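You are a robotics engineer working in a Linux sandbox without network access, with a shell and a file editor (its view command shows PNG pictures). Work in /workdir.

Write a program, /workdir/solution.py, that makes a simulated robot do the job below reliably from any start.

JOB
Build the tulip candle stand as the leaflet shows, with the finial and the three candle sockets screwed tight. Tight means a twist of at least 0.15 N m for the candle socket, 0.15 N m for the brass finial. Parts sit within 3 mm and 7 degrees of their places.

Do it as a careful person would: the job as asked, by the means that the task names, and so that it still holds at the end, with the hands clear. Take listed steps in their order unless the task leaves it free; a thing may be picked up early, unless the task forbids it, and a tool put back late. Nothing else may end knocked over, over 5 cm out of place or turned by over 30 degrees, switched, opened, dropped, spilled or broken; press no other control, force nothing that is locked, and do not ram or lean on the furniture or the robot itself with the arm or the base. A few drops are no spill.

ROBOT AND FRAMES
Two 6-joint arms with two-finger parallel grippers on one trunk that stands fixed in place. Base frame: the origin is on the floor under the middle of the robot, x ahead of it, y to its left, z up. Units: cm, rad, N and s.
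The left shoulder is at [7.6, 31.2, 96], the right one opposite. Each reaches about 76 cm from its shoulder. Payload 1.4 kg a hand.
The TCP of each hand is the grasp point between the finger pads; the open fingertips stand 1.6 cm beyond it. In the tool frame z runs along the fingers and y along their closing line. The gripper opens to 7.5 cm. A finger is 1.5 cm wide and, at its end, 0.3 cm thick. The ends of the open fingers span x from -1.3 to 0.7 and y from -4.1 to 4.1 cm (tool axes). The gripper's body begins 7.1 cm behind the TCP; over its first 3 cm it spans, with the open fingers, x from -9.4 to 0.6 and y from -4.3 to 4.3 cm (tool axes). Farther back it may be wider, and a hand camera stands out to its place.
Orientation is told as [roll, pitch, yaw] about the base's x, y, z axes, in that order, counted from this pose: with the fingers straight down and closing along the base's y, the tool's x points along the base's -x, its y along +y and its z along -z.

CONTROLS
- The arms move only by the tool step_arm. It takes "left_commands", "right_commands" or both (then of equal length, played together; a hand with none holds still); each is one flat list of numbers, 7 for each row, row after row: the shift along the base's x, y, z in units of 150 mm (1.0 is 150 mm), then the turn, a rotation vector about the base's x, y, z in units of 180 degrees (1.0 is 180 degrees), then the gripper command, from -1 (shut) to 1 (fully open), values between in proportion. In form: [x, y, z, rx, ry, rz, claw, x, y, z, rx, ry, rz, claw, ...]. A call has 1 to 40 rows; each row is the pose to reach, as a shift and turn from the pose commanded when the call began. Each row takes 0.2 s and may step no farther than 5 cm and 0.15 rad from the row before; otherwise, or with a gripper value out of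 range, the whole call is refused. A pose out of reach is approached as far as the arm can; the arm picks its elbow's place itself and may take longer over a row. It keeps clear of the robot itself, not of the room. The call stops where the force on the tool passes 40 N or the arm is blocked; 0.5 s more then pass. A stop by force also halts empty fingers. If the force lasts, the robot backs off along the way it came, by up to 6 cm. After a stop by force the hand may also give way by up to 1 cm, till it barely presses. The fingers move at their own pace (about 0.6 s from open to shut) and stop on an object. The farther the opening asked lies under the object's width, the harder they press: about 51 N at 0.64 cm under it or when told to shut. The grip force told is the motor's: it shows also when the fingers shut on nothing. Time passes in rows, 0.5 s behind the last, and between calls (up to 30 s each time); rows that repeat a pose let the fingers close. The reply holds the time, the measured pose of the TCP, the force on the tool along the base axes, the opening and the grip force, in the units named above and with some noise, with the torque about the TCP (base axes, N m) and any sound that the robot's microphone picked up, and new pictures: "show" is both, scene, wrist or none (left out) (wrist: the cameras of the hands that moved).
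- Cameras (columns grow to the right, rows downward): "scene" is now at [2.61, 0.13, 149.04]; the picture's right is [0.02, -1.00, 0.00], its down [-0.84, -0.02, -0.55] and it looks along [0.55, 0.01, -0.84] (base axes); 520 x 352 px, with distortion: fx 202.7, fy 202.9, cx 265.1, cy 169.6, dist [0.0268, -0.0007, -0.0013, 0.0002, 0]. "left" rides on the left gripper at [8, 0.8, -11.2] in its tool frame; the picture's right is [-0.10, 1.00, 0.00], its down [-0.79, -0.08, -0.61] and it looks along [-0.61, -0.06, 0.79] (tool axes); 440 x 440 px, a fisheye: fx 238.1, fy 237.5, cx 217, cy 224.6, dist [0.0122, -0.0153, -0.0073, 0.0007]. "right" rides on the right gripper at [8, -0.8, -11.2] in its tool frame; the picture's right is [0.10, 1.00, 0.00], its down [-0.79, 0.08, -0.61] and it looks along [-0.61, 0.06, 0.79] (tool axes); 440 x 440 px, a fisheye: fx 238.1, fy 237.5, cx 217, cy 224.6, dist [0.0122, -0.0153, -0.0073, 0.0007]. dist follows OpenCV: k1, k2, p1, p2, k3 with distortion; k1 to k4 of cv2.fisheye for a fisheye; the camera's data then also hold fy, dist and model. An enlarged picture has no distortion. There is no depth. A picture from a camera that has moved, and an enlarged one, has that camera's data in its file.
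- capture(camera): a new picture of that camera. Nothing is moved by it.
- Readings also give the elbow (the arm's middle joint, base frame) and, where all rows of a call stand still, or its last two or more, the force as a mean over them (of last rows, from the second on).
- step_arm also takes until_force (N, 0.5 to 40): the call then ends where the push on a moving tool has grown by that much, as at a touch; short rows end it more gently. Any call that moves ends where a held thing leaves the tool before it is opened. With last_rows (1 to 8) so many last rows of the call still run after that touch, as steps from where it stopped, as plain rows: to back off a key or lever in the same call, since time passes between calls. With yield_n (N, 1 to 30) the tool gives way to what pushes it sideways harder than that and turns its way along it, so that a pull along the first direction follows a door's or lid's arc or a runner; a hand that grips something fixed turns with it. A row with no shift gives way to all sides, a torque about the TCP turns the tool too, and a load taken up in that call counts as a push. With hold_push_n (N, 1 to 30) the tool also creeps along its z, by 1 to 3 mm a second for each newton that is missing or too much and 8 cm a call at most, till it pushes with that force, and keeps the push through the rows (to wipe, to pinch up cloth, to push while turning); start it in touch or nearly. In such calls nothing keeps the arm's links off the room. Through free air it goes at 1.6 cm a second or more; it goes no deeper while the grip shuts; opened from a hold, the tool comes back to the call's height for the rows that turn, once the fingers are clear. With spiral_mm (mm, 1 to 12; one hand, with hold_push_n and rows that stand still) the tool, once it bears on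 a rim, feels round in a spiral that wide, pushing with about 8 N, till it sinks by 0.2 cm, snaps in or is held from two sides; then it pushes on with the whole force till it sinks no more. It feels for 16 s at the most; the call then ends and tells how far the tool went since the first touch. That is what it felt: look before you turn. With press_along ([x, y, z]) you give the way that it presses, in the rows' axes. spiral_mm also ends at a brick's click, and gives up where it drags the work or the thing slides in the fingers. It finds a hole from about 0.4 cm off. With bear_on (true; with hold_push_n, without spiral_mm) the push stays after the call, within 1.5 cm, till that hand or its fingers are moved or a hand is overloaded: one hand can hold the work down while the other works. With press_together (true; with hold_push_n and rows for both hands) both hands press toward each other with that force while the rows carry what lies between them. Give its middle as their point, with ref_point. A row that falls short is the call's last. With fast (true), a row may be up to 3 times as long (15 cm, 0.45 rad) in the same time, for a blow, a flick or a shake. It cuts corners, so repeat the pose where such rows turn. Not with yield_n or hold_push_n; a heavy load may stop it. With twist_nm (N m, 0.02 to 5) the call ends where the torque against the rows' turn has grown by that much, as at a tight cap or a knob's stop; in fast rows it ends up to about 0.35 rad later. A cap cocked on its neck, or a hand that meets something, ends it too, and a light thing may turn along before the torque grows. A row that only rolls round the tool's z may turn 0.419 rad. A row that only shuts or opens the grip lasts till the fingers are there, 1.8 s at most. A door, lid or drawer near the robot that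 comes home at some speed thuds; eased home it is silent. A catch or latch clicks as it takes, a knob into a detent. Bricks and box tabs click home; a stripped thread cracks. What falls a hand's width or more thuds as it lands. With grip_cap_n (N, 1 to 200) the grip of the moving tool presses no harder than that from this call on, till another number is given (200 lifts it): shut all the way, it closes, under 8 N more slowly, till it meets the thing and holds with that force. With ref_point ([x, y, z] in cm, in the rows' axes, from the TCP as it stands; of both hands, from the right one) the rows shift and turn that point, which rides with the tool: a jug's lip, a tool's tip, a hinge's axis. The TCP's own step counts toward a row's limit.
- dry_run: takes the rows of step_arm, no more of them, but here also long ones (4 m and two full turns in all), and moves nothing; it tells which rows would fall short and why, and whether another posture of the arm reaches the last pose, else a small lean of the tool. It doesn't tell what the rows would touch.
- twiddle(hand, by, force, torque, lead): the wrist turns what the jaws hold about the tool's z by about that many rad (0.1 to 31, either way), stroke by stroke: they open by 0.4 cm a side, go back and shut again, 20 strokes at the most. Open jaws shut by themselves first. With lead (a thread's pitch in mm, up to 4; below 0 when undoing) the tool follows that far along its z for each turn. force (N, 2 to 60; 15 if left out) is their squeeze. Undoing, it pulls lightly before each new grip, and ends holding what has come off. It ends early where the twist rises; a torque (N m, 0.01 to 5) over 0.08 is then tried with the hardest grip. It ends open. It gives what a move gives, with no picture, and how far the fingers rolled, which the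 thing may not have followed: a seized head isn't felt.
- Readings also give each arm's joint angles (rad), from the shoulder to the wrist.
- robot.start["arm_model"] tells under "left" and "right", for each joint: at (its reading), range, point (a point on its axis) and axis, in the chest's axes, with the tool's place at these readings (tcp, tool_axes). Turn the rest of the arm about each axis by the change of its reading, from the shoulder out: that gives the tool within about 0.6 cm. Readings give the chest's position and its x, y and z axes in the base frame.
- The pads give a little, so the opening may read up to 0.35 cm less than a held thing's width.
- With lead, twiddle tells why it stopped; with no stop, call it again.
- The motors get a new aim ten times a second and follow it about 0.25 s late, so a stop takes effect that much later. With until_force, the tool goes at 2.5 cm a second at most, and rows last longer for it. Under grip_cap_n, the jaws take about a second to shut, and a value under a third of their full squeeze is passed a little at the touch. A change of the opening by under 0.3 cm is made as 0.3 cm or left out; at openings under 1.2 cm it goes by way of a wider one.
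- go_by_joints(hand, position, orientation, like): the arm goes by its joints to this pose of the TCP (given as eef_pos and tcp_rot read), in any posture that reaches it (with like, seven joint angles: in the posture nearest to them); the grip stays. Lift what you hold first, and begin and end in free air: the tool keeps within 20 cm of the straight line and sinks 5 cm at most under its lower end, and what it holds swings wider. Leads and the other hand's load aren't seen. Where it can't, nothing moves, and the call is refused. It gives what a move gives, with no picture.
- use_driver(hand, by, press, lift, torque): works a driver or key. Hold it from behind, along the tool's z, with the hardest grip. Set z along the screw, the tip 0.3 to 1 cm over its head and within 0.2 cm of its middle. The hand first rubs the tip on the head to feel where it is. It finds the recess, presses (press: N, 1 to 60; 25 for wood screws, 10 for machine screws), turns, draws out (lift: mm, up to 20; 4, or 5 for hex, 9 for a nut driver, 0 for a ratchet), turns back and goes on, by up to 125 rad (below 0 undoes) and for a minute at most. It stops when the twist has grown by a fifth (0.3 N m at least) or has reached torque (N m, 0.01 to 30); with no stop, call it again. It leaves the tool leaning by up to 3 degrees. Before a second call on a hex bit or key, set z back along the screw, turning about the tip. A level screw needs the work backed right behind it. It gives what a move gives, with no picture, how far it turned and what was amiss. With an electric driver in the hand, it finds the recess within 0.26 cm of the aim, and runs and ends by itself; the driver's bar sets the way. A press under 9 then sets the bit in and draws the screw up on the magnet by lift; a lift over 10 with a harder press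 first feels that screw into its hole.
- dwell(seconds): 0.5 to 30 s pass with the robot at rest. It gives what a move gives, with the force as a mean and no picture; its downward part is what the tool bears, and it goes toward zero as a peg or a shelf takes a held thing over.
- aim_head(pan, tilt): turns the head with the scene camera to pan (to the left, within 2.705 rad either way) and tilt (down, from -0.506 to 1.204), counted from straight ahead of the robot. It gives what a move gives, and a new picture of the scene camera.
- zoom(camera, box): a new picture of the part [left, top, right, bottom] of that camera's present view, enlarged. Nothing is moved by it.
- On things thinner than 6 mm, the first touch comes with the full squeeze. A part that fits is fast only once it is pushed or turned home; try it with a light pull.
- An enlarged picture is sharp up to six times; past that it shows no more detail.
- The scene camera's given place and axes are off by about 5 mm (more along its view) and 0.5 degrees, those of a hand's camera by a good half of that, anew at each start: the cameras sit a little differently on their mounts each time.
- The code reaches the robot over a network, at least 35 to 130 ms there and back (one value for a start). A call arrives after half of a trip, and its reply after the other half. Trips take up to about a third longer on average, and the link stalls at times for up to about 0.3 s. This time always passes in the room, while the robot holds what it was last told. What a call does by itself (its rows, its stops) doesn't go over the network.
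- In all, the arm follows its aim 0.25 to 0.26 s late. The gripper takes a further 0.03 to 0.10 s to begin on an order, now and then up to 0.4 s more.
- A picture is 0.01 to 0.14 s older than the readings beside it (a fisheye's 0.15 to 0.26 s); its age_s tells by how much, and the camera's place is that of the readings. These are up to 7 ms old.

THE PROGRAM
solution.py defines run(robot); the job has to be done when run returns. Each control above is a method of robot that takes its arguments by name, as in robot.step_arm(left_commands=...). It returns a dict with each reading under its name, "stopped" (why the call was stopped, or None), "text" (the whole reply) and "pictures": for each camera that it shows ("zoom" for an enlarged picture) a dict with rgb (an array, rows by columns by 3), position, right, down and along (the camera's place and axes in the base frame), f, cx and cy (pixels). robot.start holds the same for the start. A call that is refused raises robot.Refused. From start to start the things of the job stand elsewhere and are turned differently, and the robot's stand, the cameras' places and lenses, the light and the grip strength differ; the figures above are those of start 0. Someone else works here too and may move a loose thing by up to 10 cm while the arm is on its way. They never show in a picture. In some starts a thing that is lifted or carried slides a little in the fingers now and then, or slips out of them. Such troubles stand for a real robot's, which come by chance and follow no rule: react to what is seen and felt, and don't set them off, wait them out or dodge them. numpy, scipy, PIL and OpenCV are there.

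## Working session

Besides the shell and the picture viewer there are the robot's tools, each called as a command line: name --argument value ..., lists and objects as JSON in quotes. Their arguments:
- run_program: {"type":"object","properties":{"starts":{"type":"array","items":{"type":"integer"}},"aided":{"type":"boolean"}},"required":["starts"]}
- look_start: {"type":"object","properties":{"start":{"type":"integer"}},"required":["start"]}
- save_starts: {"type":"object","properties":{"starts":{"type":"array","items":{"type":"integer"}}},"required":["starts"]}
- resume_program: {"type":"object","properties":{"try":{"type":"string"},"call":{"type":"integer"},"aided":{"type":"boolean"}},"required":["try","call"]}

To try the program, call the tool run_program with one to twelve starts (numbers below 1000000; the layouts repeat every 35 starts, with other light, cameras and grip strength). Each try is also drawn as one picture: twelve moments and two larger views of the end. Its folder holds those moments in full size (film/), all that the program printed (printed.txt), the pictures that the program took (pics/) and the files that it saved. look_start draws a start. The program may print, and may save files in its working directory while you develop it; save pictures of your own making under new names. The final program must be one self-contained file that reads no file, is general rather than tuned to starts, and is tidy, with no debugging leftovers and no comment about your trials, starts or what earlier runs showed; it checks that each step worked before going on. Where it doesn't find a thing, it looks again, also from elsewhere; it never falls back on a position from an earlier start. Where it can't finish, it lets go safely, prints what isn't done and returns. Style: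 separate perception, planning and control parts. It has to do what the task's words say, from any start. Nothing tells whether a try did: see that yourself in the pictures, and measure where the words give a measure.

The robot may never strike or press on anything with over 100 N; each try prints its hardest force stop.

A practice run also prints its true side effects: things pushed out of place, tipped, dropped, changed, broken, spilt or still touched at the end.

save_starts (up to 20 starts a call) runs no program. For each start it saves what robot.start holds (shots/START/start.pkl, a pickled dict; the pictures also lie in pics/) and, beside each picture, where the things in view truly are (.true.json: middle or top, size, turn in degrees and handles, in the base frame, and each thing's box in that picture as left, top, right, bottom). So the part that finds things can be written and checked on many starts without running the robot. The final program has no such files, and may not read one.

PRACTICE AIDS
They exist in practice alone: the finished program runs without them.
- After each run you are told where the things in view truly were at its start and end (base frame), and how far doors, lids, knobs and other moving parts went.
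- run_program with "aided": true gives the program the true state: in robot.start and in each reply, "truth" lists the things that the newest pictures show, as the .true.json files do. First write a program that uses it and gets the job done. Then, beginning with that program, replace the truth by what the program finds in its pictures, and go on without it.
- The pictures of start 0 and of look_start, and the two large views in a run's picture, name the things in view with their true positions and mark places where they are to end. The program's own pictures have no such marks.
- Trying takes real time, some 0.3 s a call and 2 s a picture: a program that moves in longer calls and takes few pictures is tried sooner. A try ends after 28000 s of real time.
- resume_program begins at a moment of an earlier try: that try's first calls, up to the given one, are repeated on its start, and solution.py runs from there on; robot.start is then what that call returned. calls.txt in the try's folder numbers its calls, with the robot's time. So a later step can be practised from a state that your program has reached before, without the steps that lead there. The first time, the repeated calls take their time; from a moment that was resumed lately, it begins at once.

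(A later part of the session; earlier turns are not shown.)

```bash
cd /workdir; wc -l src/*; ls runs | tail -20
```

```text
Pick: correct laterally at hover first, then go straight down, check force; fit neighbours too (013_start2 hit the cup by a diagonal move). off.py = offline harness (boot(), load()).
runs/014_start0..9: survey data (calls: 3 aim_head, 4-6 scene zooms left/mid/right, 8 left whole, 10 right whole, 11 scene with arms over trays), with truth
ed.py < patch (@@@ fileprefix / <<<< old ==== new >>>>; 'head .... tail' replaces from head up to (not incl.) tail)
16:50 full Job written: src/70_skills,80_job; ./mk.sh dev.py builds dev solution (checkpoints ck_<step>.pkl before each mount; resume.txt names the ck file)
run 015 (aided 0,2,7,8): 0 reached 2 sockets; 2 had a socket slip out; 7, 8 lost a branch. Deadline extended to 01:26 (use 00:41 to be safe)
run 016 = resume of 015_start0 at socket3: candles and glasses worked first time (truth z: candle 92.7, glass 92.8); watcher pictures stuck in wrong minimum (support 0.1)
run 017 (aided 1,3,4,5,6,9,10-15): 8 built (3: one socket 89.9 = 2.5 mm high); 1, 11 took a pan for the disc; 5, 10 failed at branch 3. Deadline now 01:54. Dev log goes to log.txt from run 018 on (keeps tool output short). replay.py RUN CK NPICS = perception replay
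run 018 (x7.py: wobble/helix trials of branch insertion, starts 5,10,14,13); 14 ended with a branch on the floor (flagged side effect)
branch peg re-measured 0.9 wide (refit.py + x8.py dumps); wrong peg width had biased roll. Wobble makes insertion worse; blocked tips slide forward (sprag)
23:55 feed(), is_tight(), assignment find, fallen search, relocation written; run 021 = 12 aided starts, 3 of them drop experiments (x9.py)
   155 src/10_geom.py
   149 src/20_shape.py
   142 src/25_parts.py
   108 src/30_estimate.py
   367 src/35_fit.py
    97 src/37_find.py
   261 src/40_eyes.py
   374 src/50_plan.py
   304 src/60_arm.py
   334 src/70_skills.py
   180 src/80_job.py
  2471 total
019_start10
019_start13
019_start14
019_start5
020_start10
020_start14
020_start15
020_start5
021_start36
021_start37
021_start40
021_start42
021_start43
021_start45
021_start46
021_start49
021_start51
021_start52
021_start53
021_start54
```

```bash
cd /workdir; cat src/10_geom.py src/20_shape.py src/25_parts.py
```

```text
import math
from functools import cached_property
from itertools import combinations

import cv2
import numpy as np
from scipy.linalg import block_diag
from scipy.optimize import linear_sum_assignment
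from scipy.spatial import ConvexHull
from scipy.spatial.transform import Rotation


class Trouble(Exception):
    """A step did not go as it should."""


class Stop(Trouble):
    """The robot ended a move early, for the reason given."""


# =====================================================================================
# Geometry (centimetres and radians; a pose is a 4 x 4 matrix)
# =====================================================================================

X, Y, Z = np.eye(3)
DEG = math.pi / 180
FINGERS_DOWN = np.diag([-1.0, 1.0, -1.0])


def unit(v):
    v = np.asarray(v, float)
    return v / np.maximum(np.linalg.norm(v, axis=-1, keepdims=True), 1e-12)


def rot(vector):
    return cv2.Rodrigues(np.array(vector, float))[0]


def rotvec(matrix):
    return Rotation.from_matrix(matrix).as_rotvec()


def square_up(matrix):
    left, _, right = np.linalg.svd(matrix)
    return left @ right


def pose(position=(0, 0, 0), axes=None):
    out = np.eye(4)
    out[:3, 3] = position
    if axes is not None:
        out[:3, :3] = axes
    return out


def upright(position, yaw=0.0):
    return pose(position, rot(Z * yaw))


def inv(a):
    return pose(-a[:3, :3].T @ a[:3, 3], a[:3, :3].T)


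def apply(a, points):
    return np.asarray(points, float) @ a[:3, :3].T + a[:3, 3]


def shifted(a, shift):
    return pose(a[:3, 3] + shift, a[:3, :3])


def nudged(a, twist):
    """The pose shifted by twist[:3] and turned about its own origin by twist[3:]."""
    return pose(a[:3, 3] + twist[:3], rot(twist[3:]) @ a[:3, :3])


def difference(a, b):
    """The twist that nudges b into a."""
    return np.r_[a[:3, 3] - b[:3, 3], rotvec(a[:3, :3] @ b[:3, :3].T)]


def between(a, b, share):
    return nudged(a, share * difference(b, a))


def lever(arm):
    """Carries a twist about one point over to a point that lies arm away from it."""
    out = np.eye(6)
    out[:3, 3:] = [[0, arm[2], -arm[1]], [-arm[2], 0, arm[0]], [arm[1], -arm[0], 0]]
    return out


def both(axes):
    """Turns the two halves of a twist."""
    out = np.zeros((6, 6))
    out[:3, :3] = out[3:, 3:] = axes
    return out


def turned_about(a, point, angle):
    """The pose turned about the vertical through a point."""
    return upright(point, angle) @ pose(-np.asarray(point)) @ a


def turn_between(a, b):
    """The shortest rotation that takes direction a to direction b."""
    axis = np.cross(a, b)
    return rot(unit(axis) * math.atan2(np.linalg.norm(axis), np.dot(a, b)))


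def heading(azimuth):
    return np.array([math.cos(azimuth), math.sin(azimuth), 0.0])


def azimuth_of(v):
    return math.atan2(v[1], v[0])


def wrap(angle, period=2 * math.pi):
    return (angle + period / 2) % period - period / 2


def ramp(values, low, high):
    return np.clip((values - low) / (high - low), 0, 1)


def lean_of(a):
    return math.acos(min(1.0, max(-1.0, a[2, 2])))


def is_lying(a):
    return a[2, 2] < 0.7


def pointing(azimuth, tilt):
    """Tool axes with the closing line level and the fingers tilted from straight down toward an azimuth."""
    return rot(Z * azimuth) @ rot(-Y * tilt) @ FINGERS_DOWN


def attitude(tool):
    """The azimuth and the tilt in which a tool is pointing."""
    return azimuth_of(tool[:3, 1]) - math.pi / 2, math.pi - lean_of(tool)


def eased(count):
    t = np.arange(1, count + 1) / count
    return t * t * (3 - 2 * t)


def line(start, goal, stride=1.5):
    """Tool poses, one a row, along a straight way that begins and ends gently."""
    twist = difference(goal, start)
    count = math.ceil(1.5 * max(np.linalg.norm(twist[:3]) / stride, np.linalg.norm(twist[3:]) / 0.08) + 0.5)
    return [nudged(start, share * twist) for share in eased(count)]


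# =====================================================================================
# Perception: shapes, with the edges that they show and the sight lines that they block
# =====================================================================================

class Shape:
    """A rigid body made of turned surfaces and convex blocks."""

    def __init__(self, spacing=0.15, error=0.03):
        self.spacing, self.error = spacing, error
        self.cones = []
        self.blocks = []
        self.creases = []
        self.flanks = []
        self.reach, self.packed = 0.0, None

    def lathe(self, profile, at=None, smooth=(), silent=(), colour=0):
        """A surface turned about z from (radius, height) points, with the material on their left.

        Corners listed in smooth show an edge only as an outline; faces listed in silent show none.
        """
        at = np.eye(4) if at is None else at
        profile = np.asarray(profile, float)
        self.reach = max(self.reach, np.linalg.norm(at[:3, 3]) + np.linalg.norm(profile, axis=1).max())
        step = unit(np.diff(profile, axis=0))
        normals = np.c_[step[:, 1], -step[:, 0]]
        for i, ((r0, z0), (r1, z1)) in enumerate(zip(profile[:-1], profile[1:])):
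            self.cones.append(np.r_[at[:3, 3], at[:3, 2], r0, z0, r1, z1])
            if abs(z1 - z0) > 0.1 and normals[i, 0] > 0 and i not in silent:
                count = max(1, round(math.hypot(r1 - r0, z1 - z0) / self.spacing))
                for t in (np.arange(count) + 0.5) / count:
                    self.flanks.append(np.r_[at[:3, 3], at[:3, 2], r0 + t * (r1 - r0), z0 + t * (z1 - z0),
                                             normals[i], colour])
        for i in range(1, len(profile) - 1):
            radius, height = profile[i]
            if radius < 0.05 or (i in silent and i - 1 in silent):
                continue
            count = max(12, round(2 * math.pi * radius / self.spacing))
            angle = np.arange(count) * 2 * math.pi / count
            out = np.outer(np.cos(angle), at[:3, 0]) + np.outer(np.sin(angle), at[:3, 1])
            up = at[:3, 2]
            self.creases.append(np.c_[at[:3, 3] + radius * out + height * up, np.cross(up, out),
                                      normals[i - 1, 0] * out + normals[i - 1, 1] * up,
                                      normals[i, 0] * out + normals[i, 1] * up,
                                      np.full(count, i not in smooth), np.full(count, colour)])
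        return self

    def tube(self, path, radius):
        """A bent rod through the given points."""
        path = np.asarray(path, float)
        for a, b in zip(path[:-1], path[1:]):
            self.lathe([(radius, 0), (radius, np.linalg.norm(b - a))], pose(a, turn_between(Z, unit(b - a))))
        return self

    def block(self, corners, at=None, edges=True, colour=0):
        """A convex block from its corners."""
        corners = np.asarray(corners, float) if at is None else apply(at, corners)
        self.reach = max(self.reach, np.linalg.norm(corners, axis=1).max())
        planes = ConvexHull(corners).equations
        _, first = np.unique(np.round(planes, 4) + 0.0, axis=0, return_index=True)
        planes = planes[np.sort(first)]
        self.blocks.append(planes)
        if edges:
            on = np.abs(corners @ planes[:, :3].T + planes[:, 3]) < 1e-3
            for i in range(len(corners)):
                for j in range(i):
                    faces = np.flatnonzero(on[i] & on[j])
                    if len(faces) == 2:
                        self.edge(corners[i], corners[j], *planes[faces, :3], colour=colour)
        return self

    def box(self, x, y, z, at=None, edges=True, colour=0):
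        return self.block([(a, b, c) for a in x for b in y for c in z], at, edges, colour)

    def edge(self, a, b, normal_a, normal_b, colour=0, crease=True):
        """A straight edge between two faces; unless it is a crease it shows only as an outline."""
        count = max(1, round(np.linalg.norm(b - a) / self.spacing))
        t = (np.arange(count) + 0.5) / count
        self.creases.append(np.c_[a + np.outer(t, b - a),
                                  np.tile(np.r_[unit(b - a), normal_a, normal_b, crease, colour], (count, 1))])
        return self

    def pack(self):
        if self.packed is None:
            most = max([len(b) for b in self.blocks], default=1)
            blocks = np.array([np.vstack([b] + [b[:1]] * (most - len(b))) for b in self.blocks]).reshape(-1, most, 4)
            creases = np.vstack(self.creases) if self.creases else np.zeros((0, 14))
            self.packed = np.array(self.cones).reshape(-1, 10), blocks, creases, np.array(self.flanks).reshape(-1, 11)
        return self.packed

    def edges(self, eye):
        """Edge points as seen from eye: place, tangent, outward normal, is outline, can show, colour."""
        _, _, creases, flanks = self.pack()
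        view = unit(eye - creases[:, :3])
        facing_a, facing_b = (np.sum(view * creases[:, k:k + 3], axis=1) for k in (6, 9))
        outline = facing_a * facing_b < 0
        shows = outline | ((creases[:, 12] > 0) & (facing_a > 0) & (facing_b > 0))
        parts = [(creases[:, :3], creases[:, 3:6], unit(creases[:, 6:9] + creases[:, 9:12]), outline, shows,
                  creases[:, 13])]
        origin, axis = flanks[:, :3], flanks[:, 3:6]
        radius, height, n_out, n_up = (flanks[:, k, None] for k in range(6, 10))
        eye_up = np.sum((eye - origin) * axis, axis=1, keepdims=True)
        across = eye - origin - eye_up * axis
        distance = np.maximum(np.linalg.norm(across, axis=1, keepdims=True), 1e-9)
        cosine = (radius - n_up / n_out * (eye_up - height)) / distance
        exists = np.abs(cosine[:, 0]) < 0.98
        cosine = np.clip(cosine, -1, 1)
        for side in (1, -1):
            out = (cosine * across + side * np.sqrt(1 - cosine ** 2) * np.cross(axis, across)) / distance
            parts.append((origin + radius * out + height * axis, n_out * axis - n_up * out,
                          n_out * out + n_up * axis, exists, exists, flanks[:, 10]))
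        return [np.concatenate(column) for column in zip(*parts)]

    def hides(self, eye, points):
        """Which of the points this shape hides from eye."""
        cones, blocks, _, _ = self.pack()
        rays = points - eye
        hidden = np.zeros(len(points), bool)
        nearest = eye + rays * np.clip(-rays @ eye / np.sum(rays * rays, axis=1), 0, 1)[:, None]
        if not np.any(np.linalg.norm(nearest, axis=1) < self.reach):
            return hidden
        with np.errstate(divide='ignore', invalid='ignore'):
            if len(cones):
                offset, axis = eye - cones[:, :3], cones[:, 3:6]
                r0, z0, r1, z1 = cones[:, 6:].T
                eye_up, ray_up = np.sum(offset * axis, axis=1), rays @ axis.T
                aa = np.sum(rays * rays, axis=1)[:, None] - ray_up ** 2
                ab = rays @ offset.T - ray_up * eye_up
                bb = np.sum(offset * offset, axis=1) - eye_up ** 2
                flat = np.abs(z1 - z0) < 1e-3
                t = (z0 - eye_up) / ray_up
                square = aa * t * t + 2 * ab * t + bb
                hit = flat & (t > 0) & (t < 1) & ((square - r0 ** 2) * (square - r1 ** 2) < 0)
                slope = (r1 - r0) / np.where(flat, 1, z1 - z0)
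                base = r0 + slope * (eye_up - z0)
                a, b, c = aa - (slope * ray_up) ** 2, ab - base * slope * ray_up, bb - base ** 2
                root = np.sqrt(b * b - a * c)
                for t in ((root - b) / a, (-root - b) / a):
                    height = eye_up + t * ray_up
                    hit |= ~flat & (t > 0) & (t < 1) & ((height - z0) * (height - z1) < 0)
                hidden |= hit.any(axis=1)
            if len(blocks):
                rate = np.einsum('bfk,nk->nbf', blocks[:, :, :3], rays)
                t = -(blocks[:, :, :3] @ eye + blocks[:, :, 3]) / rate
                enters = np.where(rate < 0, t, 0).max(axis=2)
                leaves = np.where(rate >= 0, t, 1).min(axis=2)
                hidden |= (enters < np.minimum(leaves, 1)).any(axis=1)
        return hidden


# =====================================================================================
# What the parts look like, where they go and how they are held
# =====================================================================================

POCKET_RADIUS, PLATE_TOP, POCKET_TOP, POST_TOP, STUD_TOP = 1.8, 10.5, 12.5, 13.4, 15.8
CUP_REACH, CUP_TOP, CUP_STUD_TOP, PEG_TOP = 6.6, 3.6, 4.8, 3.06
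FOOT_RADIUS, FOOT_HEEL = 6.8, 5.7
TRAY_FLOOR = 0.6
FULL_OPENING = 7.5
THIRD = 2 * math.pi / 3


def foot_shape():
    shape = Shape().lathe([
        (0, 0), (6.8, 0), (6.8, 2.0), (6.2, 2.6), (3.6, 2.6), (3.0, 3.2), (1.1, 4.2), (0.9, 4.95), (1.75, 6.42),
        (0.79, 8.42), (1.39, 9.39), (2.9, 10.18), (2.9, PLATE_TOP), (0.85, PLATE_TOP), (0.85, POST_TOP),
        (0.37, POST_TOP), (0.37, STUD_TOP - 0.08), (0.29, STUD_TOP), (0, STUD_TOP)])
    for k in range(3):
        at = upright((0, 0, 0), k * THIRD)
        shape.box((POCKET_RADIUS - 0.82, POCKET_RADIUS + 0.82), (-0.82, 0.82), (PLATE_TOP + 0.002, POCKET_TOP), at)
        shape.block([(x, y, z) for y in (-0.38, 0.38)
                     for x, z in ((2.3, 9.59), (2.3, 10.49), (6.98, 10.29), (6.98, 10.49))], at)
        shape.box((5.94, 6.98), (-0.484, 0.484), (10.492, 10.88), at)
    return shape


def branch_shape():
    shape = Shape().box((-0.57, 0.56), (-0.57, 0.57), (2.07, PEG_TOP)).box((-0.45, 0.45), (-0.45, 0.45), (0, 2.068))
    shape.tube([(x, 0, z) for x, z in ((0.56, 2.57), (1.58, 2.57), (2.37, 2.21), (3.14, 1.27), (4.03, 0.8),
                                       (5.51, 0.8), (6.33, 1.25), (6.68, 2.16))], 0.385)
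    return shape.lathe([(0, 2.39), (0.48, 2.39), (0.89, 2.6), (0.89, CUP_TOP), (0.27, CUP_TOP),
                        (0.27, CUP_STUD_TOP - 0.08), (0.19, CUP_STUD_TOP), (0, CUP_STUD_TOP)], pose((CUP_REACH, 0, 0)))


def candle_shape():
    return turned([(0, 0), (0.7, 0), (0.7, 5.59), (0.31, 6.2), (0, 6.2)], smooth=(2,))


def turned(profile, smooth=()):
    return Shape().lathe(profile, smooth=smooth)


def toppled(slope, height, spin=0.0):
    """The pose of a part on its side: its axis rises by a slope from a height, and it has spun about that axis."""
    return pose(height * Z, rot(Y * (90 - slope) * DEG) @ rot(Z * spin * DEG))


class Kind:
    """One kind of part.

    bulk lists upright cylinders (x, y, radius, bottom, top) that enclose it. It is gripped on a round side of
    grip_radius that stands grip_at along its x, with the fingertips tip_height above its bottom. stored is its shape
    together with its holder. A search for it begins where its tint shows, taken as the point mark, and must score likeness;
    it stands in one of some yaws, or lies in one of the falls.
    """

    def __init__(self, name, shape, bulk, weight, grip_radius, tip_height, squeeze, likeness, grip_at=0.0,
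                 count=3, tint='brass', mark=None, stored=None, yaws=(0.0,), falls=(), screws=False):
        self.name, self.shape, self.bulk, self.weight = name, shape, np.array(bulk, float), weight
        self.count, self.tint, self.stored, self.likeness = count, tint, stored or shape, likeness
        self.rests, self.round, self.screws = [upright((0, 0, 0), yaw) for yaw in yaws], len(yaws) == 1, screws
        self.falls = [upright((0, 0, 0), yaw) @ fall for fall in falls for yaw in np.arange(0, 360, 10) * DEG]
        self.grip_radius, self.tip_height, self.squeeze, self.grip_at = grip_radius, tip_height, squeeze, grip_at
        self.opening = min(2 * grip_radius + 1.6, FULL_OPENING)
        self.height = self.bulk[:, 4].max()
        self.lift = max(3.5, self.height - tip_height + 0.6)
        back, front = np.min(self.bulk[:, 0] - self.bulk[:, 2]), np.max(self.bulk[:, 0] + self.bulk[:, 2])
        self.middle = np.array([(back + front) / 2, 0, self.height / 2])
        self.size = math.hypot(front - back, self.height) / 2
        self.mark = self.middle if mark is None else np.array(mark, float)
        self.grip_point = np.array([grip_at, 0, tip_height + 0.6])

    def __repr__(self):
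        return self.name


FOOT = Kind('foot', foot_shape(),
            [(0, 0, 6.8, 0, 2.6), (0, 0, 2.9, 2.6, POCKET_TOP), (0, 0, 0.85, POCKET_TOP, POST_TOP),
             (0, 0, 0.4, POST_TOP, STUD_TOP)]
            + [(*(r * heading(k * THIRD))[:2], 0.7, 9.7, 10.9) for k in range(3) for r in (3.6, 5.0, 6.4)],
            weight=17.0, grip_radius=0.48, tip_height=10.0, squeeze=200, likeness=0.28, grip_at=6.46,
            count=1, mark=(0, 0, PLATE_TOP), yaws=np.arange(0, 120, 6) * DEG)
BRANCH = Kind('branch', branch_shape(),
              [(0, 0, 0.8, 0, PEG_TOP), (1.6, 0, 0.7, 1.9, 3.0), (3.0, 0, 0.7, 0.8, 2.3), (4.4, 0, 0.7, 0.4, 1.2),
               (CUP_REACH, 0, 0.9, 0.6, CUP_TOP), (CUP_REACH, 0, 0.3, CUP_TOP, CUP_STUD_TOP)],
              weight=0.8, grip_radius=0.88, tip_height=2.3, squeeze=200, likeness=0.33, grip_at=CUP_REACH,
              mark=(3.3, 0, 1.2), stored=branch_shape().box((-1.0, 1.0), (-1.0, 1.0), (0, 1.8), edges=False),
              yaws=np.arange(0, 360, 10) * DEG, falls=[toppled(3.3, 0.45, 92.5), toppled(3.3, 0.45, -92.5)])
DISC = Kind('locking disc', turned([(0.42, 0.01), (0.42, 0), (2.59, 0), (2.59, 0.9), (0.42, 1.1), (0.42, 0.01)]),
            [(0, 0, 2.6, 0, 1.1)], weight=0.8, grip_radius=2.59, tip_height=0.15, squeeze=25, likeness=0.6, count=1)
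FINIAL = Kind('finial', turned([(0, 0), (1.33, 0), (1.33, 1.8), (0.5, 2.41), (0.78, 3.09), (0.13, 4.3), (0, 4.3)]),
              [(0, 0, 1.35, 0, 2.1), (0, 0, 0.8, 2.1, 4.3)], weight=0.5, grip_radius=1.33, tip_height=0.35, squeeze=32,
              likeness=0.45, count=1, mark=(0, 0, 1.2), falls=[toppled(0, 1.33)], screws=True)
PAN = Kind('wax pan', turned([(0.36, 0.01), (0.36, 0), (2.78, 0), (2.78, 0.96), (2.66, 0.96), (2.66, 0.2), (0.36, 0.2),
                              (0.36, 0.01)]),
           [(0, 0, 2.8, 0, 1.0)], weight=0.3, grip_radius=2.78, tip_height=0.15, squeeze=20, likeness=0.45)
SOCKET = Kind('candle socket', turned([(0, 0), (1.435, 0), (1.435, 2.4), (1.28, 2.7), (0.9, 2.7), (0.75, 2.52), (0.75, 1.2),
                                       (0, 1.2)], smooth=(2, 5)),
              [(0, 0, 1.45, 0, 2.7)], weight=0.5, grip_radius=1.435, tip_height=1.25, squeeze=32, likeness=0.6,
              falls=[toppled(0, 1.435)], screws=True)
CANDLE = Kind('candle', candle_shape(), [(0, 0, 0.7, 0, 6.7)], weight=0.1, grip_radius=0.7, tip_height=2.8, squeeze=12,
              likeness=0.38, tint='wax', stored=candle_shape().lathe([(0, 0), (1.385, 0), (1.385, 1.4), (0.7, 1.4)]),
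              falls=[toppled(0, 0.7)])
GLASS = Kind('glass', turned([(1.7, 0.01), (1.7, 0), (1.88, 0), (1.88, 1.68), (1.88, 2.19), (2.76, 4.34), (2.52, 5.66),
                              (2.3, 7.18), (2.82, 9.04), (2.61, 9.04), (2.1, 7.18), (1.7, 0.01)], smooth=(4, 5, 6, 7, 10)),
             [(0, 0, 1.9, 0, 2.5), (0, 0, 2.85, 2.5, 9.05)], weight=0.5, grip_radius=2.8, tip_height=3.6, squeeze=15,
             likeness=0.3, tint='ruby', falls=[toppled(0.7, 2.7), toppled(11.5, 1.84)])
LOOK_ALIKES = (FOOT,), (GLASS,), (BRANCH,), (PAN, DISC), (SOCKET, FINIAL), (CANDLE,)

# The leaflet's steps: the kind, the kind that carries it, its poses on that, and how far above them it begins to enter.
LEAFLET = [
    (BRANCH, FOOT, [upright(POCKET_RADIUS * heading(k * THIRD) + PLATE_TOP * Z, k * THIRD) for k in range(3)], 2.0),
    (DISC, FOOT, [pose((0, 0, 13.6))], 2.2),
    (FINIAL, FOOT, [pose((0, 0, 14.7))], 1.1),
    (PAN, BRANCH, [pose((CUP_REACH, 0, CUP_TOP))], 1.2),
    (SOCKET, BRANCH, [pose((CUP_REACH, 0, CUP_TOP + 0.22))], 0.98),
    (CANDLE, BRANCH, [pose((CUP_REACH, 0, CUP_TOP + 1.48))], 1.45),
    (GLASS, BRANCH, [pose((CUP_REACH, 0, CUP_TOP + 0.22))], 7.9)]

FINGER_TIP = np.array([0.69, 0.0, 1.45])
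FINGER_SECTIONS = np.array([
    [(0.69, 0.0, 1.45), (-0.43, 0.0, 1.44), (-0.43, 0.28, 1.44), (0.69, 0.28, 1.45)],
    [(0.68, 0.02, -0.4), (-2.03, 0.02, -0.4), (-2.03, 0.69, -0.4), (0.68, 0.49, -0.4)],
    [(0.62, 0.11, -3.7), (-4.4, 0.11, -3.7), (-4.4, 0.93, -3.7), (0.62, 1.82, -3.7)],
    [(0.6, 0.2, -7.1), (-9.4, 0.2, -7.1), (-9.4, 1.5, -7.1), (0.6, 2.6, -7.1)]])


def gripper_shape(opening):
    """The two fingers, of which the outlines near the tips are known well, and the body behind them."""
    shape = Shape(0.15, 0.1)
    for side in (1, -1):
        sections = (FINGER_SECTIONS + (0, opening / 2, 0)) * (1, side, 1)
        for i, (near, far) in enumerate(zip(sections[:-1], sections[1:])):
            shape.block(np.vstack([near, far]), edges=False)
            normals = unit(np.cross(np.roll(far, -1, 0) - near, far - np.roll(near, -1, 0)))
            normals *= np.sign(np.sum(normals * (near - near.mean(axis=0)), axis=1, keepdims=True))
            for j in range(4 if i < 2 else 0):
                shape.edge(near[j], far[j], normals[j - 1], normals[j], crease=False)
                if i == 0:
                    shape.edge(near[j], near[(j + 1) % 4], normals[j], Z, crease=False)
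    return shape.box((-9.4, 0.6), (-4.6, 4.6), (-10.1, -6.2), edges=False).box((-7.4, -1.4), (-3, 3), (-20, -10.1), edges=False)
```

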